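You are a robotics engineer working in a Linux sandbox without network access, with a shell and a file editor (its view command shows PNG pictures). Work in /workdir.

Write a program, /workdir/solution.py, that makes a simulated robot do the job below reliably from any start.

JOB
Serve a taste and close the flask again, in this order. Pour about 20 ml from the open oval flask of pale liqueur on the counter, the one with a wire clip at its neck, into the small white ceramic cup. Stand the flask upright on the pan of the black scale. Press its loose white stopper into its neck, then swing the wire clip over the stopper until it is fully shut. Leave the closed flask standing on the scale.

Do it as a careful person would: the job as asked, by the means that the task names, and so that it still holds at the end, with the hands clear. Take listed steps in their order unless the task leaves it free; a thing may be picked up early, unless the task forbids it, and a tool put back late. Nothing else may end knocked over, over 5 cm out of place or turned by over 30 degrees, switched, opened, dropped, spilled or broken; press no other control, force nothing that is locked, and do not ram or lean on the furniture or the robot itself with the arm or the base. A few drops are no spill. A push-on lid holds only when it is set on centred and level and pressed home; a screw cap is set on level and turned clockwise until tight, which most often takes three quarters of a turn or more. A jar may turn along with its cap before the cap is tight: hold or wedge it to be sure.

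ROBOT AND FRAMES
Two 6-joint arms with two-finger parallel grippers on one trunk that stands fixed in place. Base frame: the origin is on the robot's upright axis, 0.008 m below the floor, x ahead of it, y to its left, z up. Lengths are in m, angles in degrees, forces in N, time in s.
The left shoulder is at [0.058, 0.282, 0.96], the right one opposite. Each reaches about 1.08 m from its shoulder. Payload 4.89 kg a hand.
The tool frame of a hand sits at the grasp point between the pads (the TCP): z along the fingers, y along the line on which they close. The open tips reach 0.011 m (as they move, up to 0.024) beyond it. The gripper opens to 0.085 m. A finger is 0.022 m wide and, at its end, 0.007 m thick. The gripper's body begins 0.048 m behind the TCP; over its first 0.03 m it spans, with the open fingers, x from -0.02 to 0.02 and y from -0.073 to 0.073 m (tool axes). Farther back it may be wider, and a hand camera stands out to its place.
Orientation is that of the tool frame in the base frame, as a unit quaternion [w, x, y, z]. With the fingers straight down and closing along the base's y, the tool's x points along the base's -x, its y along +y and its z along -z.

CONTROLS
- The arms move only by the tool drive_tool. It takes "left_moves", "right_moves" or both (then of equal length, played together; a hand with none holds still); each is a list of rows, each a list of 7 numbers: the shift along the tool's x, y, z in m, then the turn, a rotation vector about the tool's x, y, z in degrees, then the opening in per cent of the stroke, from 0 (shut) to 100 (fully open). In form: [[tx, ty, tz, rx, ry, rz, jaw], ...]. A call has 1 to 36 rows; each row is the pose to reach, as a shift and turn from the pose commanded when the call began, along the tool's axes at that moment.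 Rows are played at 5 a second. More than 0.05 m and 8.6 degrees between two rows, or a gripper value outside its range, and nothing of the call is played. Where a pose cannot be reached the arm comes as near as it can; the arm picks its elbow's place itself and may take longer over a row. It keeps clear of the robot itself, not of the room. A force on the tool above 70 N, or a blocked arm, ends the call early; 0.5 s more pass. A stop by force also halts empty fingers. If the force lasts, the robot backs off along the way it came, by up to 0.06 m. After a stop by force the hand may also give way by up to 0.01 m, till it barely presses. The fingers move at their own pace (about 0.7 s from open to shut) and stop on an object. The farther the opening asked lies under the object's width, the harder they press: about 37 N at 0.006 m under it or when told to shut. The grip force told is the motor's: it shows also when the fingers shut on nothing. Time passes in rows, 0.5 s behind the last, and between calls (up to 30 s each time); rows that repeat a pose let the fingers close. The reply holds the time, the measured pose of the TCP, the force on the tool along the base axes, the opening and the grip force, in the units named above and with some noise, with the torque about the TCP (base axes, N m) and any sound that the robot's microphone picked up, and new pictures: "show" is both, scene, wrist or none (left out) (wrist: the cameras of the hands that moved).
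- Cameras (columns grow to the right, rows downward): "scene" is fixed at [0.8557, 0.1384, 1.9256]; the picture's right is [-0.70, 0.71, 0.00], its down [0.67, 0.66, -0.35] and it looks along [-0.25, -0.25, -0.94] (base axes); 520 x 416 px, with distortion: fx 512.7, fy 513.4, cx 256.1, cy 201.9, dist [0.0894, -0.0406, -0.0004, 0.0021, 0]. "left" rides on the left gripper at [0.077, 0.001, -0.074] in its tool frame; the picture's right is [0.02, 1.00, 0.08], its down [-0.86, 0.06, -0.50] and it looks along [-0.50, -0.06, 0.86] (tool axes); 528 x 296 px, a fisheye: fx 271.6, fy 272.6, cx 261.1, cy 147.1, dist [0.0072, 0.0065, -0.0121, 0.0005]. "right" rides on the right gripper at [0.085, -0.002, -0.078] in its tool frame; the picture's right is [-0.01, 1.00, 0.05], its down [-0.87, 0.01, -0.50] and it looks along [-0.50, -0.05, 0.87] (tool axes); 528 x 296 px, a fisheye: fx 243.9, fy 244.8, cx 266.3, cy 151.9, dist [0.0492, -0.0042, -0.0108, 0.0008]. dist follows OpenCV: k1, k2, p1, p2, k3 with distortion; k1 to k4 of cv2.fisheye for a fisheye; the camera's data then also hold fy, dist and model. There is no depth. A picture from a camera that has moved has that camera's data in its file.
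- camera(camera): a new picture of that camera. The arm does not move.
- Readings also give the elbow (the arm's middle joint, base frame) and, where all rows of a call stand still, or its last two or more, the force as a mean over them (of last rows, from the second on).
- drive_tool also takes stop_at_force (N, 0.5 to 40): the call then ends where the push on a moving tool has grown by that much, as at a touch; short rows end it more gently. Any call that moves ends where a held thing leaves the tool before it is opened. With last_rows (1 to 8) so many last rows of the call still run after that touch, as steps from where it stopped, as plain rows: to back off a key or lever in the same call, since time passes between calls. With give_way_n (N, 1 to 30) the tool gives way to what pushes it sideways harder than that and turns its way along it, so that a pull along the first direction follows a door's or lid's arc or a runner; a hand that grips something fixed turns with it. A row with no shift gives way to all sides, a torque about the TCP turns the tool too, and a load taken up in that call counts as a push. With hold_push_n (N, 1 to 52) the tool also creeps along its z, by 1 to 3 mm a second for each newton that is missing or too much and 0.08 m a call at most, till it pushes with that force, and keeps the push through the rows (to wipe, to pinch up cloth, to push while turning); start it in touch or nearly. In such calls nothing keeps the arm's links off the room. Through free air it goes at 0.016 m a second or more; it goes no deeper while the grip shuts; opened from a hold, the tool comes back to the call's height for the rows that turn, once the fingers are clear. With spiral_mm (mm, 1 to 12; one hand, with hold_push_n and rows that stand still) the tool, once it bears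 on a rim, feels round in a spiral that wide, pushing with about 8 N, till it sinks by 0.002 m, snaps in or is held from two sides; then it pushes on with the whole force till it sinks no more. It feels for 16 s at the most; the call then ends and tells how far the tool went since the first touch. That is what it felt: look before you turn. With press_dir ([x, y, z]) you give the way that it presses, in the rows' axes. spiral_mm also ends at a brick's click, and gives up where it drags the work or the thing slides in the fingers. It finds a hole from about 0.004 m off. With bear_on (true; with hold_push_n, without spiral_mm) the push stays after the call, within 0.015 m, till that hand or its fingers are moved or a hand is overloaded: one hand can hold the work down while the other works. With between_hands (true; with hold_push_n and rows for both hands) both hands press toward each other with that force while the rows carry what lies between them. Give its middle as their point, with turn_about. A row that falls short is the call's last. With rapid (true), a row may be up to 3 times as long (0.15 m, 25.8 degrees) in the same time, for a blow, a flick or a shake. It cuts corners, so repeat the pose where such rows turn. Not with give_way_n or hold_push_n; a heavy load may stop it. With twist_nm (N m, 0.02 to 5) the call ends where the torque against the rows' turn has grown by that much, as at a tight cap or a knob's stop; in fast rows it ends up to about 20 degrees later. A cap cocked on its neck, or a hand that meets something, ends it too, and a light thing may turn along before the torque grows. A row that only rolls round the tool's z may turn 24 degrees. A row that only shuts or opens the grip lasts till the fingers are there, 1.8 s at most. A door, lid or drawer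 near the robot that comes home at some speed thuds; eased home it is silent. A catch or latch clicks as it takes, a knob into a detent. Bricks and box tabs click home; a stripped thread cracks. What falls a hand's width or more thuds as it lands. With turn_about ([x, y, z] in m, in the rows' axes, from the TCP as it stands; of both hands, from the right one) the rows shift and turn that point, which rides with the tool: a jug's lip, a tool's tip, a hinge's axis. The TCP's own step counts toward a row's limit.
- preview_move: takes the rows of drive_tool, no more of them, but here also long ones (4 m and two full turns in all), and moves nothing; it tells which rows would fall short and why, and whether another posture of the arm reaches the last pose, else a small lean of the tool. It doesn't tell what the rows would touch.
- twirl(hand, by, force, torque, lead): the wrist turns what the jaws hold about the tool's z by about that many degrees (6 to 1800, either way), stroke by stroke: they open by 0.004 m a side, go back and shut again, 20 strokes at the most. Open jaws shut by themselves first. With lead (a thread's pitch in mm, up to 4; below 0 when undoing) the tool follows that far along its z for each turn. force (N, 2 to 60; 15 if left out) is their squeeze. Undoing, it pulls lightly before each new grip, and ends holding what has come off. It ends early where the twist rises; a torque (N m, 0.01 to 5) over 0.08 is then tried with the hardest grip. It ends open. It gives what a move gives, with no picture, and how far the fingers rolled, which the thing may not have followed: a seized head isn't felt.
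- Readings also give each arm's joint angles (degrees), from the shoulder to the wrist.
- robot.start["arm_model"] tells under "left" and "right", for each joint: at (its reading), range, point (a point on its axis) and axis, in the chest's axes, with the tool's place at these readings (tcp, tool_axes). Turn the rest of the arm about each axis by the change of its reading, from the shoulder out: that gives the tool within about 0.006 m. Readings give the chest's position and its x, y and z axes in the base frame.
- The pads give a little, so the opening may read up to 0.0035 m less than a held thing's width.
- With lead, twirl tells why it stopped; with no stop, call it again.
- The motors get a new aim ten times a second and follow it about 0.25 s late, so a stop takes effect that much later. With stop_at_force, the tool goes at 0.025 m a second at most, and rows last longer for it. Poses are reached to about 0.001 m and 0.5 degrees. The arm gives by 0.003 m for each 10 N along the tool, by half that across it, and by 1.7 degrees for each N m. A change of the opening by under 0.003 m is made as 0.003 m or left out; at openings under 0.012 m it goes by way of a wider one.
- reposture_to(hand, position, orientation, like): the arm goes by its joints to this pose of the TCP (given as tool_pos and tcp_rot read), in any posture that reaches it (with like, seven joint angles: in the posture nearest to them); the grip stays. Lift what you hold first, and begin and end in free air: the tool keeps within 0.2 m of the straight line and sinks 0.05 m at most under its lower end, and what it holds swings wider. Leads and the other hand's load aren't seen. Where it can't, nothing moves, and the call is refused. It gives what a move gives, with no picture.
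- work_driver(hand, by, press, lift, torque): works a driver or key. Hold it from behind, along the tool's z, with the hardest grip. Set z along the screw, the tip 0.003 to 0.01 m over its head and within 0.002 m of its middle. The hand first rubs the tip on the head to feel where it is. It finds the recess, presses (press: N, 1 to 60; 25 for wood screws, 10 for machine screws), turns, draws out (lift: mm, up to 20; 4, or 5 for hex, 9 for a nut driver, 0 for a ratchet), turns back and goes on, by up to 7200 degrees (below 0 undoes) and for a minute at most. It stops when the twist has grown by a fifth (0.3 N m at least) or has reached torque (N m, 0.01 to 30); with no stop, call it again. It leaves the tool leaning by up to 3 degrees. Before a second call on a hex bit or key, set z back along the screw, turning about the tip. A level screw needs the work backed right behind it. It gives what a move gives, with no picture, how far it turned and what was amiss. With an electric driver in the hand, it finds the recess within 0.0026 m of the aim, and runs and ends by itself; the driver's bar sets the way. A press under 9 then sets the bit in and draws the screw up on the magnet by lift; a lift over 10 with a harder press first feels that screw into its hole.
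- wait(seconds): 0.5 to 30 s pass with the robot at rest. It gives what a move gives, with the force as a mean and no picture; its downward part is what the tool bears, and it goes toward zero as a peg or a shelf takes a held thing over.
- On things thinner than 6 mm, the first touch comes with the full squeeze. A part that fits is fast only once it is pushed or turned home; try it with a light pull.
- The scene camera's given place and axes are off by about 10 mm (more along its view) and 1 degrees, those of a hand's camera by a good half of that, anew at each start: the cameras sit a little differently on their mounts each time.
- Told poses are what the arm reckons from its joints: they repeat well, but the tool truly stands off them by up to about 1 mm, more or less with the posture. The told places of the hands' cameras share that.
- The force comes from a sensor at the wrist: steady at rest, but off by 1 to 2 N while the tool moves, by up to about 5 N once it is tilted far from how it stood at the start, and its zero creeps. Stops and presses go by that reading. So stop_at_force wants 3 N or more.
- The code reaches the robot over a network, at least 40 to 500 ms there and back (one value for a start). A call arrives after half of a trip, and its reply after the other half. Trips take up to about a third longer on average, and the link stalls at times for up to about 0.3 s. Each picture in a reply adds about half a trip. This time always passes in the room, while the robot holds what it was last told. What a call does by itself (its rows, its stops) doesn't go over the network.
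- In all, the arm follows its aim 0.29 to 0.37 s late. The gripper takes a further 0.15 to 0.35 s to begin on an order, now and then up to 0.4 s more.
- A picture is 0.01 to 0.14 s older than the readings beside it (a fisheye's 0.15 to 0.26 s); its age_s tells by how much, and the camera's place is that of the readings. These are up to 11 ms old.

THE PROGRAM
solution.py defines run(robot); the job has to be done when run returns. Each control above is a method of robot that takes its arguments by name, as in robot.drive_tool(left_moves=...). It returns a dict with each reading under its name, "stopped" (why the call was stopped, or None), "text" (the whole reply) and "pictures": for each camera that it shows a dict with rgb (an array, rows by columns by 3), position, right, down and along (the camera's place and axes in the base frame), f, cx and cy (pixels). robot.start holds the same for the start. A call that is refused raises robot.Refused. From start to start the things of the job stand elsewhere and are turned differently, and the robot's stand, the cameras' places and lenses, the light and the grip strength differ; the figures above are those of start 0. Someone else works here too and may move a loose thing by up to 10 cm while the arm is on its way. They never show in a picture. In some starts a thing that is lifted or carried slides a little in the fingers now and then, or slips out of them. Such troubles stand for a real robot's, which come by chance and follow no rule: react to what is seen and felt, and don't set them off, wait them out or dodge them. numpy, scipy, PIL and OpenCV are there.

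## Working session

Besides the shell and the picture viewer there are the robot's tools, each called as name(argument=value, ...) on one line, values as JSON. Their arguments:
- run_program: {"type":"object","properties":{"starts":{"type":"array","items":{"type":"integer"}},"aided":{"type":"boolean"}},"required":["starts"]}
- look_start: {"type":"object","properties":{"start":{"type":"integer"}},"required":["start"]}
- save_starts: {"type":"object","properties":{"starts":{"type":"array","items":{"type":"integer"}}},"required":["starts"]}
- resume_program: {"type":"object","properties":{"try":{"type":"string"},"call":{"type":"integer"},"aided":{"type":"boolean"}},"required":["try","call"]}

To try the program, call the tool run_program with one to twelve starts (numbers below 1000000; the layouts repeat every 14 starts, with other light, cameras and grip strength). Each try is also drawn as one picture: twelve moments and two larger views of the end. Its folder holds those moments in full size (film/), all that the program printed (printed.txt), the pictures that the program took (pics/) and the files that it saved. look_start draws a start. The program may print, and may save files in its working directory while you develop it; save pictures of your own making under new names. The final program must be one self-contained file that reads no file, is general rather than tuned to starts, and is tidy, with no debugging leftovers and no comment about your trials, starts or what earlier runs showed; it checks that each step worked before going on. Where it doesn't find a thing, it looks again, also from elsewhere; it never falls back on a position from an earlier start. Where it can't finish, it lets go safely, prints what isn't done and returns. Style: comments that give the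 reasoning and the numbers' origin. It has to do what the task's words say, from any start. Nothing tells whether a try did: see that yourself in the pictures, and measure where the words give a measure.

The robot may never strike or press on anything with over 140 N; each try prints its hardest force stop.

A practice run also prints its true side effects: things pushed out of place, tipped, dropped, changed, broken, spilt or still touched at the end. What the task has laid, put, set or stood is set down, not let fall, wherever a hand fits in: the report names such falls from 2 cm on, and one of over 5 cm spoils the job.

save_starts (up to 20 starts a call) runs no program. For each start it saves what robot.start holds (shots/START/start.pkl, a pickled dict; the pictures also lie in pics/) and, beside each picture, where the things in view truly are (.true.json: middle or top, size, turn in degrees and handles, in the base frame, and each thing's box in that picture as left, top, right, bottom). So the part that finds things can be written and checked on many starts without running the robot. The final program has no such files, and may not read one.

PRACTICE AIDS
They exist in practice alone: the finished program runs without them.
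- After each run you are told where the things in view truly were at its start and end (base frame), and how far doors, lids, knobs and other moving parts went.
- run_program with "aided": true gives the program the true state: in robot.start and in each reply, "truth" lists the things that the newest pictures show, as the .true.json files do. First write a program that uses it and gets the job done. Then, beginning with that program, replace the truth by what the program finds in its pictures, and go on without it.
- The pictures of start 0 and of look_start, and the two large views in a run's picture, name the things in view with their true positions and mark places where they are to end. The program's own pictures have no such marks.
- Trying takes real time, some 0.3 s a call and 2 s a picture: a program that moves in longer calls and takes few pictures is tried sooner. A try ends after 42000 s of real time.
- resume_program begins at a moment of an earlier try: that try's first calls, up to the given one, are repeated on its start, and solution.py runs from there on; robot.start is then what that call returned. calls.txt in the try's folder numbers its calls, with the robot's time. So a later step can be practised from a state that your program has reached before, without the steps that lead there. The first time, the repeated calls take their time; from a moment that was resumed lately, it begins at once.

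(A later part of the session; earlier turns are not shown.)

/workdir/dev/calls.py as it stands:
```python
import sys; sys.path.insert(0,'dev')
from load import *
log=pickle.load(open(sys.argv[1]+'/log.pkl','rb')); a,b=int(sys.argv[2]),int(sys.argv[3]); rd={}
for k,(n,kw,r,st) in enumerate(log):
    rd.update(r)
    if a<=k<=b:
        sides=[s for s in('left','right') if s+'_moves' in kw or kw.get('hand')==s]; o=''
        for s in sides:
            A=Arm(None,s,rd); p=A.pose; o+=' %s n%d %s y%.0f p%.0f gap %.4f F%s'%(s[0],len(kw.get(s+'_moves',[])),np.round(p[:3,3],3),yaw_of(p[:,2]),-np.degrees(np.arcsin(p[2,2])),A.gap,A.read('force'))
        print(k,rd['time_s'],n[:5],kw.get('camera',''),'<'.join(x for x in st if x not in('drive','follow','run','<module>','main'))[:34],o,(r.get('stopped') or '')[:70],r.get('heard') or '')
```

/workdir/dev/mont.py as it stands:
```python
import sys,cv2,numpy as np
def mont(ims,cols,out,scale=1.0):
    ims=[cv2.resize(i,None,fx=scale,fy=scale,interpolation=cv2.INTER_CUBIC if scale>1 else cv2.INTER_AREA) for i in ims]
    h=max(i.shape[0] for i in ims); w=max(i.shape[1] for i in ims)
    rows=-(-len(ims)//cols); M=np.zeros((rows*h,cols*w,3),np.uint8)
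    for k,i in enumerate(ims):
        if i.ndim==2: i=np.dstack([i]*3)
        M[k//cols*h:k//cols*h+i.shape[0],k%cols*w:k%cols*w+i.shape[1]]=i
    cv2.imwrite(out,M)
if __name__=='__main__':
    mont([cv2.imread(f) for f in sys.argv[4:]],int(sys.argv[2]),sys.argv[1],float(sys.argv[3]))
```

```bash
cd /workdir && cat dev/build.sh dev/rec.py dev/x_full.py dev/x_push.py dev/x_neck.py dev/t_press2.py dev/t_clip.py dev/ed.py; ls runs | tail -30
```

```text
#!/bin/sh
cd /workdir
if [ -z "$1" ]; then cat src/*.py > solution.py; else cat src/*.py dev/rec.py "$@" > solution.py; fi
python -m py_compile solution.py && wc -l solution.py
python dev/lint.py


# ---- dev harness
import pickle as _pk, inspect as _ins
np.set_printoptions(precision=4, suppress=True, linewidth=170)
class _Rec:
    def __init__(s, robot):
        s._r = robot; s.start = robot.start; s.Refused = robot.Refused; s.log = [('start', {}, dict(robot.start), [])]; s.truth = {}
        s._t(robot.start)
    def _t(s, r):
        for th in r.get('truth') or []: s.truth[th['name']] = th
    def __getattr__(s, name):
        f = getattr(s._r, name)
        def call(**kw):
            r = f(**kw); s._t(r)
            fr = _ins.currentframe(); st = []
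            while fr: st.append(fr.f_code.co_name); fr = fr.f_back
            s.log.append((name, kw, r, [x for x in st[1:] if x!='g'][:8]))
            if r.get('heard') or (r.get('stopped') and 'stop_at_force' not in kw): _dbg(len(s.log)-1,'EVENT',st[3:5],r.get('heard'),(r.get('stopped') or '')[:150])
            return r
        return call
    def save(s): _pk.dump(s.log, open('log.pkl', 'wb'))
import traceback, os
_FL,_CU,_ST='large clip top flask','ceramic tasting cup','bottle stopper'
def _err(robot,thing):
    nm={'flask':_FL,'cup':_CU,'stopper':_ST,'scale':'kitchen scale'}.get(thing.shape.name); t=robot.truth.get(nm)
    if not t: return ''
    c=thing.spot(UP*t['size'][2]/2); tilt=math.degrees(math.acos(min(1,thing.pose[2,2])))
    return 'err %s tilt %.1f/%s'%(np.round((c-t['centre'])*1000,1),tilt,t['tilt'])+(' yaw %.1f'%((yaw_of(thing.pose[:,0])-t['yaw']+180)%360-180) if nm==_FL and tilt<30 else '')
def _T(t): return t and (t.shape.__dict__,t.pose,t.size)
def _unT(t):
    if not t: return t
    if isinstance(t[0],str): return Thing(SIGNS[t[0]].shape,*t[1:])
    if t[0]['name']=='stopper': return Thing([s for s in (STOPPER,*TIPPED_STOPPERS) if s.angle==t[0].get('angle',0)][0],*t[1:])
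    if t[0]['name']=='flask' and len(t[0]['bodies'])==1: return Thing(FLASK,*t[1:])
    if t[0]['name']!='flask': return Thing(SIGNS[t[0]['name']].shape,*t[1:])
    s=Shape.__new__(Shape); s.__dict__.update(t[0]); return Thing(s,*t[1:])
def _state(job):
    r=job.room
    return dict(cams={k:c.__dict__ for k,c in r.cameras.items()},room={k:getattr(r,k) for k in('mounts','counter','pan_on_scale','clutter','missing','ground')},things={k:_T(t) for k,t in r.things.items()},
        taken={k.side:_T(t) for k,t in job.taken.items()},stopper=_T(job.stopper),grip=job.grip and (job.grip.arm.side,job.grip.flipped,_T(job.grip.flask),job.grip.width),arms=[(a.opening,a.load) for a in r.arms])
def _restore(job,d,k):
    S=_pk.load(open(f'/workdir/{d}/state{k}.pkl','rb')); r=job.room
    for k,c in r.cameras.items(): c.__dict__.update(S['cams'][k])
    r.__dict__.update(S['room']); r.things={k:_unT(t) for k,t in S['things'].items()}; job.taken={getattr(r,k,r.right):_unT(t) for k,t in S['taken'].items()}; job.stopper=_unT(S['stopper'])
    if S['grip']: job.grip=Grip(getattr(r,S['grip'][0]),S['grip'][1],_unT(S['grip'][2]),(S['grip']+(0.0335,))[3])
    for a,(o,l) in zip(r.arms,S['arms']): a.opening,a.load=o,l
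    _pk.dump((S['cams'],r.counter),open('cal.pkl','wb'))
    r.left.force()
_LOG=[]; _FITS=[]
def _dbg(*a): _LOG.append(' '.join(str(x) for x in a))
def _hook(robot):
    def wrap(cls,name,after=None,before=None):
        if not hasattr(cls,name): return
        f=getattr(cls,name)
        def g(self,*a,**k):
            if before: before(self,*a)
            try: r=f(self,*a,**k)
            except Exception as e:
                if not getattr(e,'seen',0): _dbg(len(robot.log)-1,name,'RAISED',repr(e))
                e.seen=1; raise
            if after: after(self,r,*a)
            return r
        setattr(cls,name,g)
    n=lambda:len(robot.log)-1
    wrap(Room,'look',lambda s,r,*a:setattr(r,'k',n()))
    f0=fit
    def fit2(thing,views,spans,*a,**k):
        r=f0(thing,views,spans,*a,**k); who=_ins.currentframe().f_back.f_code.co_name
        if who in('confirm','track_flask','flask_held','plug','read_cup') and 'rounds' not in k:
            _FITS.append((who,[v.k for v in views],_T(thing),spans,_T(r),r.support))
            if who!='read_cup': _dbg(n(),who,thing.shape.name,'sup %.2f'%r.support,'moved %.1f %.1f'%tuple(np.multiply(apart(thing.pose,r.pose),(1000,1))),_err(robot,r))
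        return r
    globals()['fit']=fit2
    wrap(Room,'find',lambda s,r,name,*a:_dbg(n(),'find',name,r and 'sup %.2f size %.3f '%(s.things[name].support,s.things[name].size)+_err(robot,s.things[name])))
    wrap(Job,'clip_angle',lambda s,r,*a:_dbg(n(),'clip',r,robot.truth.get('wire clip',{}).get('now'),'sup %.2f'%s.room.things['flask'].support,_err(robot,s.room.things['flask'])))
    wrap(Job,'read_cup',lambda s,r,*a:_dbg(n(),'cup %.1f'%s.poured,'tilt %.1f'%math.degrees(math.acos(min(1,(s.grip.arm.pose@s.grip.flask.pose)[2,2])))))
    l0=lie_of
    def lie2(s,views):
        r=l0(s,views); t=robot.truth.get(_ST,{}); _dbg(n(),'lie',r.shape.angle,'yaw %.0f'%yaw_of(r.pose[:,0]),'sup %.2f'%r.support,'true',t.get('tilt'),t.get('centre'),np.round(r.pose[:3,3],3)); _FITS.append(('lie',[v.k for v in views],_T(s),None,_T(r),r.support)); return r
    globals()['lie_of']=lie2
    c0=calibrate
    def cal2(views,cams):
        h=c0(views,cams); _pk.dump(({k:c.__dict__ for k,c in zip(('left','right','scene'),cams)},h),open('cal.pkl','wb')); return h
    globals()['calibrate']=cal2
    for st in('pour','stand','plug','shut_clip','fill_cup','recover','finish'):
        wrap(Job,st,before=lambda s,*a,st=st:(_dbg(n(),'STEP',st),_pk.dump(_state(s),open(f'state{n()}.pkl','wb'))))
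def _main(robot,body):
    robot=_Rec(robot); _hook(robot)
    try: body(robot)
    except Exception: print(traceback.format_exc()[-700:])
    finally: robot.save(); open('debug.txt','w').write('\n'.join(_LOG)+'\n'); _pk.dump(_FITS,open('fits.pkl','wb'))
_run=run
def run(robot): _main(robot,_run)
def run(robot):
    job=Job(robot); arm=job.right; arm.opening=0.0; arm.force()
    for force in (20,45):
        r=arm.drive([arm.row()] * 8, hold_push_n=force, press_dir=(-arm.pose[2, :3]).tolist())
        print(r.get('heard'),r['stopped'],r['right_force'],r['right_tool_pos'],r['time_s'],[(t['centre'],t['tilt']) for t in r['truth'] if t['name']==_ST])
_g0=flask_grips; _cg0=choose_grip; _first=[1]
def choose_grip(room,purpose):
    global flask_grips
    if _first:
        _first.pop(); want=(60,30)[int(room.things['flask'].pose[1,3]>0.1)]
        flask_grips=lambda r,f,by_neck=None: [] if by_neck is False else [g for g in _g0(r,f,by_neck) if not by_neck or abs(math.degrees(math.asin(-g.flask.pose[2,2]))-want)<1]
        try: g=_cg0(room,purpose); print('neck',want,g.arm.side,np.round(g.flask.pose[1,:3])); return g
        finally: flask_grips=_g0
    return _cg0(room,purpose)
_run=run
def run(robot): _main(robot,_run)
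import sys; sys.path.insert(0,'dev')
from load import *
full=sys.argv[1]=='-v'
for d in sys.argv[1+full:]:
    log=pickle.load(open(d+'/log.pkl','rb')); rd={}; T={}; G=[]
    for k,(n,kw,r,st) in enumerate(log):
        rd.update(r); T.update({t['name']:t for t in r.get('truth') or []})
        if 'press_clip' in st:
            if n=='wait': free=np.array(rd['right_mean force']); y0=T[FL]['yaw']; tq0=np.array(rd['right_ft_torque']); G.append([])
            if n=='wait' or 'advance' in st:
                R,L=Arm(None,'right',rd),Arm(None,'left',rd); fl=T[FL]; P=make_pose(T[ST]['centre'],UP*y0); Q=np.linalg.inv(P)@R.pose; QL=np.linalg.inv(P)@L.pose; F=(np.array(rd['right_force'])-free)@P[:3,:3]
                G[-1].append((np.linalg.norm(F),'%d %s R%s yawR %.1f gap %.1f | L yaw %.1f gap %.1f | F%s tq%s fl yaw %d tilt %d clip %s%s'%(k,'push' if Q[1,2]>0 else 'pull',np.round(Q[:3,3]*1000,1),(yaw_of(Q[:,1])+90)%180-90,R.gap*1000,(yaw_of(QL[:,2])+90)%180-90,L.gap*1000,np.round(F).astype(int),np.round((np.array(rd['right_ft_torque'])-tq0)@P[:3,:3],2),(fl['yaw']-y0+180)%360-180,fl['tilt'],T[CL].get('now'),'*' if 'click' in (r.get('heard') or '') else '')))
    for g in G:
        if full: print('\n'.join(s for _,s in g[::2]))
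        else: print(d[-11:],g[0][1].split('|')[0],'=>',max(g)[1].split('|',1)[1],'click' if any('*' in s for _,s in g) else 'NO')
import sys; sys.path.insert(0,'dev')
from load import *
ims=[]
for d in sys.argv[1:]:
    views,cams,h,truth,log=load_log(d); V=[v for v in views if 'clip_angle' in v.st][:2]
    p=true_pose(V[1],FL); sz=V[1].truth[FL]['size'][2]/FLASK_HEIGHT
    print(d,[(a,round(fit(Thing(flask_shape(True,a),p,sz),V,(.001,.001,0,0,0,1,0),rounds=(1,.4)).support*100)) for a in (60,70,74,78,82,84,85,87,90)])
    w=Thing(FLASK,p,sz).spot(clip_wire(85)); w=np.vstack([np.linspace(a,b,8) for a,b in zip(w,w[1:])])
    ims.append(np.vstack([crop(v,p[:3,3]+UP*.16,.06,300,[(w,(0,0,255))],img=v.rgb*(0.5+.5*v.clear[...,None])) for v in V]))
cv2.imwrite('pics/m.png',np.hstack(ims))
def rep(p,old,new,n=1):
    s=open(p).read(); assert s.count(old)>=1,(p,old[:60]); assert n==0 or s.count(old)==n,(p,old[:60],s.count(old)); open(p,'w').write(s.replace(old,new))
def between(p,a,b,new):
    s=open(p).read(); i=s.index(a); j=s.index(b,i) if b else len(s); open(p,'w').write(s[:i]+new+s[j:])
029_start43
029_start44
030_start43
030_start44
030_start46
030_start47
030_start48
031_start44
031_start49
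031_start50
031_start51
031_start52
031_start53
031_start54
031_start55
031_start56
031_start57
031_start59
031_start60
032_start58
032_start61
032_start62
032_start64
032_start67
032_start69
033_start51
034_start67
034_start70
034_start73
034_start75
```

```bash
cd /workdir && export OMP_NUM_THREADS=1; cat dev/load.py; python dev/t_press2.py -v runs/034_start73 | cut -c1-200; tail -40 runs/034_start73/debug.txt
```

```text
import glob,sys,pickle,json
sys.path.insert(0,'/workdir/dev')
from mont import mont
for _f in sorted(glob.glob('/workdir/src/*.py')): exec(compile(open(_f).read(),_f,'exec'),globals())
np.set_printoptions(precision=4,suppress=True,linewidth=170)
import os,time
def run_dir(n,prefix=('016','017')):
    return [d for p in prefix for d in glob.glob(f'/workdir/runs/{p}_start{n}')][0]
def new_cams(): return dict(left=Camera((0.006,0.6)),right=Camera((0.006,0.6)),scene=Camera((0.011,1.0)))
def load_log(d,cal=True):
    log=pickle.load(open(d+'/log.pkl','rb')); rd={}; truth={}; views=[]
    cams=new_cams(); h=None
    if cal:
        c,h=pickle.load(open(d+'/cal.pkl','rb'))
        for k in cams: cams[k].__dict__.update(c[k])
    arms=[Arm(None,s,rd) for s in('left','right')]
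    for k,(name,kw,r,st) in enumerate(log):
        rd.update(r)
        for th in r.get('truth') or []: truth[th['name']]=th
        if name=='camera':
            c=kw['camera']; v=View(cams[c],r['pictures'][c],np.vstack([a.spheres() for a in arms])); v.truth=dict(truth); v.rd=dict(rd); v.st=st; v.k=k; v.name=c; views.append(v)
    sp=level_grid(USUAL_HEIGHT,0.02,(0.55,1.0),(-0.5,0.5))
    for c in cams.values():
        vs=[v for v in views[:11] if v.camera is c]
        if vs and not c.wood_green: c.wood_green=np.median(np.concatenate([v.at(v.green,sp)[v.at(v.clear,sp)==1] for v in vs]))
    return views,cams,h,truth,log
def u8(v): return np.ascontiguousarray(np.clip(v.rgb if hasattr(v,'rgb') else v,0,255).astype(np.uint8)[...,::-1])
FL,CU,ST,CL,PA='large clip top flask','ceramic tasting cup','bottle stopper','wire clip','kitchen scale pan'
def crop(v,centre,half,size=220,marks=(),img=None,aspect=1.0):
    """upright pinhole crop round a 3-D centre"""
    c=np.array(centre,float); a=unit(c-v.place); r=unit(np.cross(a,UP)); dn=np.cross(a,r); W=int(size*aspect)
    g=(np.indices((size,W)).transpose(1,2,0)-[(size-1)/2,(W-1)/2])*2*half/size
    im=u8(v.at(v.rgb if img is None else img,c+g[...,:1]*dn+g[...,1:]*r)); D=np.linalg.norm(c-v.place)
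    for pts,col in marks:
        q=np.reshape(pts,(-1,3))-v.place; q=q*(D/(q@a))[:,None]
        for x,y in zip(q@r*size/2/half+(W-1)/2,q@dn*size/2/half+(size-1)/2):
            if 0<=round(x)<W and 0<=round(y)<size: im[round(y),round(x)]=col
    return im
def load_old(d,n):
    cams=new_cams(); c,h=pickle.load(open(run_dir(n)+'/cal.pkl','rb')); views=[]
    for k in cams: cams[k].__dict__.update(c[k])
    for s in pickle.load(open(d+'/shots.pkl','rb')):
        arms=[Arm(None,a,s['read']) for a in('left','right')]
        v=View(cams[s['cam']],s['pic'],np.vstack([a.spheres() for a in arms])); v.truth=s['truth']; v.rd=s['read']; v.name=s['cam']; v.tag=s['tag']; views.append(v)
    return views,h
def true_pose(v,name):
    t=v.truth[name]; return make_pose((*t['centre'][:2],t['foot_top_z'][0]),(0,0,t['yaw']))
237 push R[ -0.4 -39.5  23.3] yawR -0.2 gap 27.6 | L yaw -1.3 gap 22.4 | F[0 0 0] tq[0. 0. 0.] fl yaw 0 tilt 0 clip 5.6
240 push R[  0.5 -22.9  23.1] yawR -0.0 gap 27.6 | L yaw -0.9 gap 22.4 | F[-2 -8  0] tq[-0.11 -0.13  0.05] fl yaw 0 tilt 0 clip 5.3
242 push R[  0.9 -23.   23.3] yawR -0.1 gap 28.1 | L yaw -0.8 gap 22.4 | F[ -2 -15   1] tq[-0.23 -0.    0.18] fl yaw 0 tilt 0 clip 5.0
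244 push R[  1.2 -22.   23.4] yawR 0.2 gap 28.3 | L yaw -0.7 gap 22.4 | F[ -2 -21   1] tq[-0.28  0.05  0.3 ] fl yaw 0 tilt 0 clip 4.7
246 push R[  0.5 -21.7  23.4] yawR 0.3 gap 28.3 | L yaw -0.4 gap 22.4 | F[ -4 -27   1] tq[-0.36  0.03  0.36] fl yaw 0 tilt 0 clip 4.4
248 push R[  2.8 -20.9  23.2] yawR 0.2 gap 27.3 | L yaw -0.1 gap 22.4 | F[ -1 -32   1] tq[-0.48  0.02  0.49] fl yaw 0 tilt 0 clip 4.8
250 push R[  2.2 -17.7  23.2] yawR 0.5 gap 26.0 | L yaw -0.1 gap 22.4 | F[ -6 -36   1] tq[-0.46  0.07  0.6 ] fl yaw -11 tilt 0 clip 4.8
252 push R[  1.5 -17.7  23.3] yawR 0.5 gap 26.0 | L yaw 0.0 gap 22.4 | F[ -6 -42   1] tq[-0.56  0.11  0.69] fl yaw -12 tilt 0 clip 4.7
254 push R[  2.2 -17.2  23.3] yawR 0.9 gap 26.5 | L yaw 0.4 gap 22.4 | F[-2 -5 -1] tq[-0.01 -0.05  0.09] fl yaw -13 tilt 0 clip 5.1
256 push R[  2.1 -17.4  23.4] yawR 0.9 gap 26.5 | L yaw 0.7 gap 22.4 | F[ -2 -13   0] tq[-0.04  0.03  0.18] fl yaw -12 tilt 0 clip 5.0
258 push R[  1.9 -17.6  23.4] yawR 1.0 gap 26.5 | L yaw 0.7 gap 22.4 | F[ -1 -21   1] tq[-0.12  0.08  0.32] fl yaw -12 tilt 0 clip 4.9
260 push R[  2.6 -17.5  22.5] yawR 1.1 gap 26.5 | L yaw 1.0 gap 22.4 | F[ -3 -26   1] tq[-0.3   0.13  0.45] fl yaw -12 tilt 1 clip 4.8
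262 push R[  2.4 -16.8  22.7] yawR 1.2 gap 26.5 | L yaw 1.1 gap 22.4 | F[ -4 -35   1] tq[-0.36  0.05  0.51] fl yaw -12 tilt 1 clip 4.7
264 push R[  2.2 -17.5  22.8] yawR 1.4 gap 26.0 | L yaw 1.8 gap 22.4 | F[ -4 -41   1] tq[-0.55  0.13  0.67] fl yaw -12 tilt 1 clip 4.6
266 push R[  2.  -17.5  22.9] yawR 1.1 gap 26.5 | L yaw 1.3 gap 22.4 | F[ -2 -27   2] tq[-0.3   0.13  0.4 ] fl yaw -12 tilt 1 clip 4.7
268 push R[  2.3 -17.2  22.6] yawR 0.8 gap 26.5 | L yaw 0.5 gap 22.4 | F[ -1 -13   2] tq[-0.22 -0.04  0.14] fl yaw -13 tilt 1 clip 4.9
270 push R[  1.4 -19.6  23.1] yawR 0.8 gap 26.5 | L yaw 0.2 gap 22.4 | F[1 0 1] tq[-0.01 -0.02  0.05] fl yaw -14 tilt 0 clip 5.7
301 push R[  2.6 -38.3  23.4] yawR 4.5 gap 28.3 | L yaw 5.3 gap 22.4 | F[0 0 0] tq[0. 0. 0.] fl yaw 0 tilt 0 clip 5.6
304 push R[  3.7 -22.5  22.9] yawR 3.9 gap 26.8 | L yaw 5.8 gap 22.4 | F[ 3 -7 -1] tq[ 0.01 -0.14 -0.07] fl yaw 0 tilt 0 clip 5.5
306 push R[  3.3 -20.8  23. ] yawR 4.0 gap 26.8 | L yaw 5.7 gap 22.4 | F[  2 -13  -1] tq[-0.18 -0.15  0.08] fl yaw 0 tilt 0 clip 5.2
308 push R[  3.8 -21.2  23. ] yawR 4.2 gap 27.3 | L yaw 5.9 gap 22.4 | F[  2 -18  -1] tq[-0.29 -0.14  0.19] fl yaw 0 tilt 0 clip 5.0
310 push R[  3.3 -20.   23.4] yawR 4.5 gap 27.3 | L yaw 6.3 gap 22.4 | F[  2 -24  -1] tq[-0.4  -0.03  0.38] fl yaw -1 tilt 0 clip 4.9
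312 push R[  3.4 -19.   23.2] yawR 4.7 gap 26.5 | L yaw 6.3 gap 22.4 | F[ -2 -32  -1] tq[-0.48  0.02  0.59] fl yaw -5 tilt 0 clip 4.8
314 push R[  3.  -18.1  23.4] yawR 4.9 gap 26.5 | L yaw 6.7 gap 22.4 | F[ -2 -38   0] tq[-0.52  0.05  0.71] fl yaw -5 tilt 0 clip 4.6
316 push R[  3.7 -17.2  23.4] yawR 5.1 gap 26.0 | L yaw 6.8 gap 22.9 | F[ -4 -47   1] tq[-0.63  0.07  0.81] fl yaw -7 tilt 0 clip 4.5
318 push R[  4.  -16.9  23.5] yawR 5.2 gap 26.5 | L yaw 7.3 gap 22.9 | F[ -6 -53   0] tq[-0.69  0.05  0.93] fl yaw -8 tilt 0 clip 4.3
320 push R[  3.9 -16.2  23.4] yawR 5.2 gap 26.5 | L yaw 7.3 gap 23.1 | F[ -7 -59   1] tq[-0.75  0.06  0.93] fl yaw -10 tilt 0 clip 4.1
322 push R[  3.1 -16.6  23.4] yawR 5.0 gap 26.5 | L yaw 7.0 gap 22.9 | F[ -6 -45   1] tq[-0.58  0.07  0.69] fl yaw -11 tilt 0 clip 4.3
324 push R[  3.4 -16.6  23.2] yawR 4.5 gap 26.0 | L yaw 6.5 gap 22.9 | F[ -4 -29   0] tq[-0.5  -0.01  0.39] fl yaw -12 tilt 0 clip 4.5
326 push R[  3.1 -16.8  22.9] yawR 4.1 gap 25.5 | L yaw 5.9 gap 22.4 | F[ -1 -14   0] tq[-0.25  0.05  0.16] fl yaw -12 tilt 0 clip 4.7
328 push R[  2.5 -16.9  22. ] yawR 3.9 gap 25.5 | L yaw 5.3 gap 22.4 | F[-2  1 -1] tq[-0.03 -0.01 -0.04] fl yaw -13 tilt 1 clip 5.4
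122 track_flask flask sup 0.37 moved 0.1 0.1 err [ 1.4  0.5 -1.6] tilt 84.1/84
125 cup 16.2 tilt 81.8
125 track_flask flask sup 0.37 moved 0.0 0.0 err [ 0.9  0.3 -1. ] tilt 82.0/82
128 cup 18.9 tilt 81.2
128 track_flask flask sup 0.38 moved 0.1 0.0 err [ 1.2 -0.6 -0.8] tilt 81.3/81
131 cup 20.4 tilt 80.8
134 cup 21.0 tilt 0.1
134 STEP stand
142 track_flask flask sup 0.38 moved 0.0 0.0 err [-0.   0.7  0.5] tilt 0.7/1 yaw -0.4
142 confirm scale sup 0.55 moved 0.0 0.0 err [ 1.   1.4 -0.6] tilt 0.0/0
149 confirm flask sup 0.32 moved 1.4 0.4 err [-0.6  0.6 -0.9] tilt 0.0/0 yaw -0.2
150 STEP plug
150 STEP stand
158 lie 0 yaw -0 sup 0.51 true 0 [0.814, -0.086, 0.865] [ 0.814 -0.084  0.856]
162 confirm stopper sup 0.61 moved 1.4 0.0 err [-0.1  0.7 -0.1] tilt 0.0/0
165 confirm stopper sup 0.57 moved 0.6 0.0 err [ 0.5  0.8 -0.1] tilt 0.0/0
175 confirm flask sup 0.30 moved 0.6 0.2 err [-0.6  0.  -0.9] tilt 0.0/0 yaw -0.0
179 flask_held flask sup 0.29 moved 1.2 0.7 err [ 0.4  0.7 -0.9] tilt 0.0/0 yaw 0.7
179 plug stopper sup 0.48 moved 7.1 0.0 err [-0.8 -0.4 -7.8] tilt 0.7/1
182 EVENT ['plug', 'g'] snap stopped in row 8 (right hand): it sank and bears again, or is held from two sides; the commanded pose is now the measured one
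187 STEP shut_clip
187 STEP stand
190 clip 85 85.0 sup 0.39 err [-0.   0.  -0.9] tilt 0.0/0 yaw -0.6
193 confirm flask sup 0.41 moved 0.0 0.0 err [ 0.   0.  -0.9] tilt 0.0/0 yaw -0.5
197 flask_held flask sup 0.44 moved 0.4 0.0 err [ 0.4 -0.1 -0.9] tilt 0.0/0 yaw -0.5
225 clip 5 5.6 sup 0.39 err [-0.1  0.2 -0.9] tilt 0.0/0 yaw -0.7
229 confirm flask sup 0.38 moved 0.3 0.8 err [-0.3  0.1 -0.9] tilt 0.0/0 yaw -1.5
233 flask_held flask sup 0.37 moved 0.4 1.4 err [-0.2 -0.3 -0.9] tilt 0.0/0 yaw -0.2
253 EVENT ['shut_clip', 'g'] None stopped in row 2 (right hand): the held thing left the tool; the commanded pose is now the measured one
279 clip 11 5.6 sup 0.25 err [ 0.6  1.2 -0.9] tilt 0.0/0 yaw 6.8
279 shut_clip RAISED Trouble("the clip didn't click shut")
279 STEP recover
285 STEP shut_clip
285 STEP stand
289 clip 3 5.6 sup 0.32 err [ 0.   1.6 -0.9] tilt 0.0/0 yaw 6.0
293 confirm flask sup 0.32 moved 0.6 1.2 err [ 0.3  1.1 -0.9] tilt 0.0/0 yaw 4.9
297 flask_held flask sup 0.26 moved 0.5 0.7 err [ 0.5  0.7 -0.9] tilt 0.0/0 yaw 4.1
337 clip 0 5.6 sup 0.16 err [ 0.9  2.4 -0.9] tilt 0.0/0 yaw 17.6
337 STEP finish
341 confirm flask sup 0.19 moved 0.7 0.2 err [ 0.4  2.9 -0.9] tilt 0.0/0 yaw 17.4
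```

```bash
cd /workdir && export OMP_NUM_THREADS=1; python dev/t_press2.py runs/031_* runs/032_* runs/034_* runs/030_* 2>&1 | cut -c1-220
```

```text
031_start44 238 pull R[ -0.3 -21.4  31.2] yawR -0.7 gap 27.7  =>  L yaw -1.4 gap 22.4 | F[ -1 -10   3] tq[-0.26 -0.05  0.01] fl yaw -1 tilt 0 clip -0.0* click
031_start49 266 pull R[ -0.4 -21.9  31.1] yawR -1.0 gap 27.5  =>  L yaw -2.0 gap 22.5 | F[ -1 -11   1] tq[-0.17 -0.01 -0.02] fl yaw -1 tilt 0 clip 3.5 click
031_start51 321 pull R[ -1.3 -21.8  31.1] yawR -0.4 gap 27.7  =>  L yaw -1.4 gap 22.7 | F[ -2 -18   3] tq[-0.23 -0.11 -0.02] fl yaw -1 tilt 1 clip -0.0* click
031_start53 234 push R[  0.5 -39.9  23.7] yawR 0.6 gap 27.5  =>  L yaw 1.5 gap 22.5 | F[  1 -12   0] tq[-0.1   0.04  0.06] fl yaw 1 tilt 1 clip 0.1* click
031_start54 273 push R[  0.6 -39.8  24.7] yawR 0.3 gap 27.5  =>  L yaw 2.1 gap 22.4 | F[ -2 -26  -1] tq[-0.35 -0.01  0.24] fl yaw 1 tilt 1 clip -0.0* click
031_start55 231 push R[  1.4 -40.3  23.4] yawR 0.3 gap 27.5  =>  L yaw 1.3 gap 22.4 | F[ -5 -40   0] tq[-0.66  0.1   0.6 ] fl yaw 1 tilt 1 clip -0.0* click
031_start56 238 push R[  0.4 -37.9  22.2] yawR 1.3 gap 26.7  =>  L yaw 1.8 gap 22.4 | F[ -2 -18   0] tq[-0.21  0.07  0.11] fl yaw 1 tilt 0 clip -0.0* click
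031_start57 224 push R[  2.  -38.6  24.1] yawR -0.9 gap 27.6  =>  L yaw -0.7 gap 22.4 | F[ -5 -22   1] tq[-0.28 -0.1   0.23] fl yaw 1 tilt 1 clip -0.0* click
031_start59 228 push R[ -0.2 -38.9  23.5] yawR 0.2 gap 27.6  =>  L yaw 1.2 gap 22.4 | F[ -2 -20  -1] tq[-0.23  0.04  0.12] fl yaw 1 tilt 1 clip 3.5 click
031_start60 306 pull R[ -0.3 -23.   30.6] yawR -0.2 gap 27.7  =>  L yaw -0.4 gap 22.3 | F[ -1 -19   1] tq[-0.34  0.04 -0.22] fl yaw -1 tilt 1 clip -0.0* click
032_start58 416 pull R[ -0.4 -20.2  30.5] yawR 0.4 gap 27.5  =>  L yaw -0.6 gap 22.9 | F[  1 -38   1] tq[-0.66 -0.01 -0.42] fl yaw -1 tilt 0 clip -0.0* click
032_start61 377 pull R[ -1.4 -20.8  29.1] yawR -1.1 gap 27.6  =>  L yaw -1.9 gap 22.8 | F[ -3 -28  -1] tq[-0.54  0.07 -0.17] fl yaw -1 tilt 0 clip -0.0* click
032_start62 440 push R[ -0.7 -39.1  23.2] yawR -1.8 gap 27.5  =>  L yaw -2.4 gap 22.4 | F[ -1 -10   0] tq[-0.17 -0.04  0.11] fl yaw 0 tilt 0 clip 0.4* click
032_start64 409 push R[ -1.1 -40.   23.3] yawR -1.9 gap 27.5  =>  L yaw 0.5 gap 24.3 | F[-10 -50   1] tq[-0.77  0.12  0.2 ] fl yaw -1 tilt 4 clip -0.0* click
034_start67 259 push R[  1.3 -40.3  22.6] yawR -0.8 gap 27.7  =>  L yaw 0.8 gap 22.8 | F[ -2 -13   0] tq[-0.19  0.02  0.15] fl yaw 0 tilt 1 clip 3.6 click
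034_start70 248 push R[  0.  -39.6  22.7] yawR -0.2 gap 27.6  =>  L yaw 1.0 gap 22.4 | F[ -3 -45   0] tq[-0.7   0.01  0.49] fl yaw 1 tilt 1 clip -0.0* click
034_start73 237 push R[ -0.4 -39.5  23.3] yawR -0.2 gap 27.6  =>  L yaw 0.0 gap 22.4 | F[ -6 -42   1] tq[-0.56  0.11  0.69] fl yaw -12 tilt 0 clip 4.7 NO
034_start73 301 push R[  2.6 -38.3  23.4] yawR 4.5 gap 28.3  =>  L yaw 7.3 gap 23.1 | F[ -7 -59   1] tq[-0.75  0.06  0.93] fl yaw -10 tilt 0 clip 4.1 NO
034_start75 255 pull R[ -0.  -22.1  30.2] yawR 0.2 gap 27.6  =>  L yaw 0.1 gap 22.4 | F[ -1 -11   2] tq[-0.07 -0.   -0.01] fl yaw 0 tilt 0 clip 0.1* click
```

```bash
cd /workdir && ls runs/034_start73 runs/034_start73/film; ls runs/034_start73/pics | tail -20; python dev/t_press2.py -v runs/034_start70 runs/031_start55 runs/032_start64 runs/032_start58 | cut -c1-200
```

```text
runs/034_start73:
cal.pkl
calls.txt
debug.txt
film
film.png
fits.pkl
log.pkl
pics
printed.txt
solution.py
state134.pkl
state150.pkl
state187.pkl
state25.pkl
state279.pkl
state285.pkl
state337.pkl
state83.pkl

runs/034_start73/film:
00_0s.png
01_48s.png
02_97s.png
03_169s.png
04_221s.png
05_259s.png
06_320s.png
07_378s.png
08_427s.png
09_483s.png
10_567s.png
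11_658s.png
316_right.json
316_right.png
318_left.json
318_left.png
319_right.json
319_right.png
320_scene.json
320_scene.png
324_right.json
324_right.png
364_left.json
364_left.png
365_right.json
365_right.png
367_left.json
367_left.png
368_right.json
368_right.png
369_scene.json
369_scene.png
248 push R[  0.  -39.6  22.7] yawR -0.2 gap 27.6 | L yaw -0.7 gap 22.4 | F[0 0 0] tq[0. 0. 0.] fl yaw 0 tilt 0 clip 5.6
251 push R[  0.3 -23.6  23.6] yawR 0.2 gap 27.6 | L yaw -0.6 gap 22.4 | F[-1 -9 -1] tq[-0.06 -0.02 -0.01] fl yaw 0 tilt 0 clip 5.2
253 push R[  0.1 -23.1  23.7] yawR 0.3 gap 27.6 | L yaw -0.2 gap 22.4 | F[ -2 -15  -1] tq[-0.23  0.02  0.08] fl yaw 0 tilt 1 clip 4.9
255 push R[  0.5 -22.8  23.7] yawR 0.3 gap 27.6 | L yaw 0.0 gap 22.4 | F[ -2 -22  -1] tq[-0.35  0.    0.15] fl yaw 1 tilt 1 clip 4.5
257 push R[  0.1 -22.4  23.9] yawR 0.4 gap 27.6 | L yaw 0.3 gap 22.4 | F[ -3 -30  -1] tq[-0.44 -0.07  0.22] fl yaw 1 tilt 1 clip 4.2
259 push R[  0.6 -22.7  24.1] yawR 0.4 gap 27.6 | L yaw 0.5 gap 22.4 | F[ -2 -37  -1] tq[-0.58  0.01  0.3 ] fl yaw 1 tilt 1 clip 3.8
261 push R[  0.8 -21.9  24.4] yawR 0.5 gap 27.6 | L yaw 0.8 gap 22.4 | F[ -3 -43  -1] tq[-0.67 -0.    0.4 ] fl yaw 1 tilt 1 clip 3.5
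263 push R[  0.2 -20.2  24. ] yawR 0.4 gap 27.6 | L yaw 0.8 gap 22.4 | F[ -2 -36   0] tq[-0.58  0.01  0.29] fl yaw 1 tilt 1 clip -0.0
265 push R[  0.9 -20.4  23.9] yawR 0.2 gap 27.6 | L yaw 0.1 gap 22.4 | F[ -2 -23  -1] tq[-0.29  0.01  0.08] fl yaw 0 tilt 0 clip -0.0
267 push R[  0.5 -20.2  23.7] yawR 0.2 gap 27.6 | L yaw -0.7 gap 22.4 | F[-1 -8  0] tq[-0.03 -0.04 -0.06] fl yaw -1 tilt 1 clip -0.0
231 push R[  1.4 -40.3  23.4] yawR 0.3 gap 27.5 | L yaw 0.1 gap 22.4 | F[0 0 0] tq[0. 0. 0.] fl yaw 0 tilt 0 clip 5.6
234 push R[  0.7 -23.7  23.6] yawR 0.4 gap 27.5 | L yaw 0.4 gap 22.4 | F[ 0 -8 -1] tq[-0.15  0.06  0.11] fl yaw 1 tilt 0 clip 5.2
236 push R[  0.4 -23.3  23.9] yawR 0.5 gap 27.5 | L yaw 0.5 gap 22.4 | F[ -2 -15  -2] tq[-0.28  0.01  0.2 ] fl yaw 1 tilt 0 clip 4.8
238 push R[  1.1 -23.2  24. ] yawR 0.6 gap 27.9 | L yaw 0.8 gap 22.4 | F[ -2 -21  -1] tq[-0.4   0.05  0.31] fl yaw 1 tilt 0 clip 4.5
240 push R[  1.5 -22.6  24.1] yawR 0.8 gap 27.9 | L yaw 0.8 gap 22.4 | F[ -4 -29   0] tq[-0.42  0.1   0.43] fl yaw 1 tilt 1 clip 4.1
242 push R[  1.1 -21.7  24.1] yawR 0.9 gap 27.9 | L yaw 1.3 gap 22.4 | F[ -5 -35  -1] tq[-0.58  0.11  0.55] fl yaw 2 tilt 0 clip 3.7
244 push R[  1.4 -19.   24.5] yawR 1.1 gap 27.9 | L yaw 1.3 gap 22.4 | F[ -5 -40   0] tq[-0.66  0.1   0.6 ] fl yaw 1 tilt 1 clip -0.0*
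246 push R[  1.6 -19.7  24.2] yawR 0.8 gap 27.9 | L yaw 1.0 gap 22.4 | F[ -3 -24   0] tq[-0.39  0.07  0.39] fl yaw 1 tilt 0 clip -0.0
248 push R[  0.9 -19.8  24. ] yawR 0.5 gap 27.9 | L yaw 0.7 gap 22.4 | F[  0 -10  -1] tq[-0.19  0.09  0.13] fl yaw 1 tilt 0 clip -0.0
409 push R[ -1.1 -40.   23.3] yawR -1.9 gap 27.5 | L yaw -2.0 gap 22.4 | F[0 0 0] tq[0. 0. 0.] fl yaw 0 tilt 0 clip 5.6
412 push R[ -0.7 -24.   23.4] yawR -1.8 gap 28.2 | L yaw -1.8 gap 22.4 | F[-1 -7 -1] tq[-0.01 -0.02  0.07] fl yaw 0 tilt 0 clip 5.2
414 push R[ -0.4 -24.   23.8] yawR -1.7 gap 28.2 | L yaw -1.7 gap 22.4 | F[ -3 -14   0] tq[-0.13 -0.02  0.17] fl yaw -1 tilt 0 clip 4.8
416 push R[ -0.1 -23.2  23.8] yawR -1.6 gap 28.2 | L yaw -1.5 gap 22.4 | F[ -3 -21   1] tq[-0.28 -0.    0.23] fl yaw -1 tilt 1 clip 4.4
418 push R[ -0.2 -22.3  24. ] yawR -1.6 gap 28.5 | L yaw -1.0 gap 22.7 | F[ -4 -27   0] tq[-0.39  0.02  0.24] fl yaw -1 tilt 1 clip 4.0
420 push R[  0.5 -22.3  24.2] yawR -2.1 gap 24.0 | L yaw -0.3 gap 22.7 | F[ -6 -34   0] tq[-0.52  0.    0.11] fl yaw -1 tilt 1 clip 3.9
422 push R[  1.5 -22.1  24.4] yawR -2.2 gap 24.0 | L yaw -0.1 gap 22.7 | F[ -7 -40   0] tq[-0.67  0.04  0.14] fl yaw -1 tilt 1 clip 3.7
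424 push R[  0.7 -22.1  24.7] yawR -2.1 gap 24.0 | L yaw 0.2 gap 23.0 | F[ -6 -46   0] tq[-0.73  0.04  0.18] fl yaw -1 tilt 2 clip 3.5
426 push R[  1.2 -19.3  25.2] yawR -1.9 gap 25.0 | L yaw 0.5 gap 24.3 | F[-10 -50   1] tq[-0.77  0.12  0.2 ] fl yaw -1 tilt 4 clip -0.0*
428 push R[  0.5 -20.1  24.8] yawR -2.1 gap 25.0 | L yaw -0.1 gap 24.3 | F[ -6 -36   1] tq[-0.6   0.12  0.05] fl yaw -2 tilt 4 clip -0.0
430 push R[  0.7 -20.2  24.6] yawR -2.1 gap 25.0 | L yaw -0.6 gap 23.0 | F[ -2 -22   1] tq[-0.37  0.07 -0.02] fl yaw -2 tilt 2 clip -0.0
432 push R[ -0.9 -20.5  24.1] yawR -2.0 gap 24.0 | L yaw -1.5 gap 22.4 | F[-1 -9  1] tq[-0.17 -0.01 -0.08] fl yaw -2 tilt 1 clip -0.0
416 pull R[ -0.4 -20.2  30.5] yawR 0.4 gap 27.5 | L yaw 0.7 gap 22.9 | F[0 0 0] tq[0. 0. 0.] fl yaw 0 tilt 0 clip 5.6
419 pull R[-0.2 -7.6 31.5] yawR 0.4 gap 27.5 | L yaw 0.4 gap 22.9 | F[ 2 -8  0] tq[-0.19  0.09 -0.16] fl yaw 0 tilt 0 clip 5.2
421 pull R[-0.1 -7.2 31.4] yawR 0.3 gap 27.5 | L yaw 0.3 gap 22.9 | F[  0 -14   3] tq[-0.25  0.03 -0.19] fl yaw 0 tilt 0 clip 4.8
423 pull R[-0.2 -6.2 31.4] yawR 0.2 gap 27.5 | L yaw 0.1 gap 22.9 | F[  1 -21   2] tq[-0.4   0.18 -0.34] fl yaw -1 tilt 0 clip 4.4
425 pull R[-0.9 -6.2 31.6] yawR 0.0 gap 27.5 | L yaw -0.4 gap 22.9 | F[ -1 -28   3] tq[-0.49  0.03 -0.36] fl yaw -1 tilt 0 clip 4.0
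427 pull R[-0.5 -5.8 31.6] yawR -0.0 gap 27.5 | L yaw -0.6 gap 22.9 | F[  1 -34   2] tq[-0.66  0.04 -0.45] fl yaw -1 tilt 0 clip 3.6
429 pull R[-0.7 -2.9 31.7] yawR 0.1 gap 27.3 | L yaw -0.6 gap 22.9 | F[  1 -38   1] tq[-0.66 -0.01 -0.42] fl yaw -1 tilt 0 clip -0.0*
431 pull R[-0.2 -2.9 31.7] yawR 0.3 gap 27.3 | L yaw -0.1 gap 22.9 | F[  1 -24   3] tq[-0.42  0.04 -0.24] fl yaw 0 tilt 0 clip -0.0
433 pull R[-0.2 -3.4 32.1] yawR 0.5 gap 27.3 | L yaw 0.3 gap 22.9 | F[ 0 -9  1] tq[-0.23 -0.04 -0.05] fl yaw 0 tilt 1 clip -0.0
```

```bash
cd /workdir && export OMP_NUM_THREADS=1; cp -r src src_bak5; python dev/calls.py runs/034_start73 226 240 | cut -c1-200; grep -n "flask_held\|STEP" runs/032_start58/debug.txt | tail -8; grep -n "flask_held\|STEP" runs/032_start64/debug.txt | tail -8; cat dev/x_fork2.py
```

```text
226 483.1 drive  travel<face_flask<flask_held<__ent  l n4 [ 0.768 -0.212  1.044] y-42 p-0 gap 0.0601 F[1.4 1.6 1.3]  
227 483.1 camer left look<looks<flask_held<__enter__<sh   
228 483.1 camer right look<looks<flask_held<__enter__<sh   
229 483.1 camer scene look<looks<flask_held<__enter__<sh   
230 485.7 drive  move<flask_held<__enter__<shut_cli  l n7 [ 0.828 -0.265  1.044] y-42 p0 gap 0.0601 F[1.8 1.8 1.8]  
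231 487.5 drive  grip<clasp<flask_held<__enter__<sh  l n3 [ 0.828 -0.265  1.044] y-42 p0 gap 0.0312 F[1.2 2.1 1.5]  
232 489.5 drive  grip<clasp<flask_held<__enter__<sh  l n3 [ 0.828 -0.265  1.044] y-42 p0 gap 0.0224 F[0.8 1.9 2. ]  
233 489.5 camer right look<flask_held<__enter__<shut_cli   
234 491.4 drive  grip<press_clip<shut_clip<succeeds  r n3 [ 0.81  -0.302  1.124] y49 p60 gap 0.0276 F[0.4 1.2 0.5]  
235 492.8 drive  move<press_clip<shut_clip<succeeds  r n3 [ 0.811 -0.304  1.112] y49 p65 gap 0.0276 F[0.9 1.2 0.2]  
236 495.2 drive  move<press_clip<shut_clip<succeeds  r n7 [ 0.811 -0.302  1.082] y49 p65 gap 0.0276 F[0.3 0.9 0.9]  
237 496.4 wait  force<press_clip<shut_clip<succeed   
238 500.7 drive  move<press_clip<shut_clip<succeeds  r n15 [ 0.822 -0.291  1.082] y49 p65 gap 0.0276 F[-1.1  0.3  0.4] stopped in row 15 (right hand): the force on the tool changed by as mu 
239 501.9 drive  advance<press_clip<shut_clip<succe  l n2 [ 0.828 -0.264  1.044] y-42 p0 gap 0.0224 F[4.5 3.5 1.5] r n2 [ 0.822 -0.29   1.082] y49 p65 gap 0.0276 F[-4.1 -1.2  0. ]  
240 503.0 drive  advance<press_clip<shut_clip<succe  l n2 [ 0.828 -0.264  1.044] y-42 p0 gap 0.0224 F[6.8 6.7 2.1] r n2 [ 0.822 -0.291  1.082] y49 p65 gap 0.0276 F[-6.4 -4.2  0.6]  
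82:280 STEP plug
83:280 STEP stand
94:356 flask_held flask sup 0.35 moved 0.4 0.4 err [-0.4 -0.4  0.7] tilt 0.0/0 yaw -0.3
97:364 STEP shut_clip
98:364 STEP stand
101:374 flask_held flask sup 0.42 moved 0.4 0.0 err [ 0.  -1.3  0.7] tilt 0.0/0 yaw 0.1
104:412 flask_held flask sup 0.35 moved 0.8 0.2 err [-0.5 -1.   0.7] tilt 0.0/0 yaw 0.3
107:443 STEP finish
80:245 STEP plug
81:245 STEP stand
95:349 flask_held flask sup 0.30 moved 0.5 0.6 err [-0.7  0.1 -0.1] tilt 0.0/0 yaw 1.4
98:357 STEP shut_clip
99:357 STEP stand
102:367 flask_held flask sup 0.49 moved 0.9 0.2 err [-0.4 -1.  -0.1] tilt 0.0/0 yaw 0.1
105:405 flask_held flask sup 0.37 moved 0.0 0.4 err [ 0.3 -1.1 -0.1] tilt 0.0/0 yaw -1.9
109:443 STEP finish
def _body(robot):
    job=Job(robot); _restore(job,'runs/025_start26',209); room=job.room; left,right=room.arms
    F=[f for f in _pk.load(open('/workdir/runs/025_start26/fits.pkl','rb')) if f[0]=='flask_held' and 259 in f[1]][0]
    closing=Closing(room,_unT(F[4])); way=closing.shutting; side=np.cross(way,UP); left.opening=0.0
    right.grip(FORK_GAP)
    right.move(shifted(closing.fork(-0.02), UP * 0.03))
    def advance(s):
        rows = {}
        for arm, sign in ((right, 1), (left, -1)):
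            shift = sign * 0.0015 * way @ arm.pose[:3, :3]; turn = 0.3 * (arm is left) * np.cross(way, UP) @ arm.pose[:3, :3]
            rows[f"{arm.side}_moves"] = [arm.row(s * shift, s * turn)]*2
        right.note(robot.drive_tool(**rows))
    def mv(p,*a,**k):
        try: right.move(p,*a,**k)
        except Trouble: right.move(p,*a,**k)
    for dz in (0,0.002):
      for dy in (0,-0.0015,-0.0035,-0.005):
        off=side*dy+UP*dz
        mv(shifted(closing.fork(-0.012),off),SLOW); free=right.force()
        mv(shifted(closing.fork(-0.003),off),(0.002,1),stop_at_force=3)
        out=[]; right.grip(0.018)
        for k in range(3):
            f=right.force()-free; at=(right.pose-closing.fork(0))[:3,3]
            out.append('%.1f,%.1f,%.1f g%.1f at %.1f %.1f'%(-f@way,f@side,f[2],right.gap*1000,at@way*1000,at@side*1000))
            mv(shifted(right.pose,side*0.0005*(f@side)),SLOW)
        right.grip(FORK_GAP); at=(right.pose-closing.fork(0))[:3,3]
        for k in range(3): advance(2)
        f=right.read('force')-free; out.append('-> %.1f %.0fN/%s'%(at@side*1000,-f@way,robot.truth['wire clip']['now']))
        for k in range(3): advance(-2)
        print(dz*1000,dy*1000,' | '.join(out),robot.truth[_FL]['yaw'],robot.truth.get(_ST,{}).get('centre'))
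        mv(shifted(closing.fork(-0.012),off),SLOW)
def run(robot): _main(robot,_body)
```

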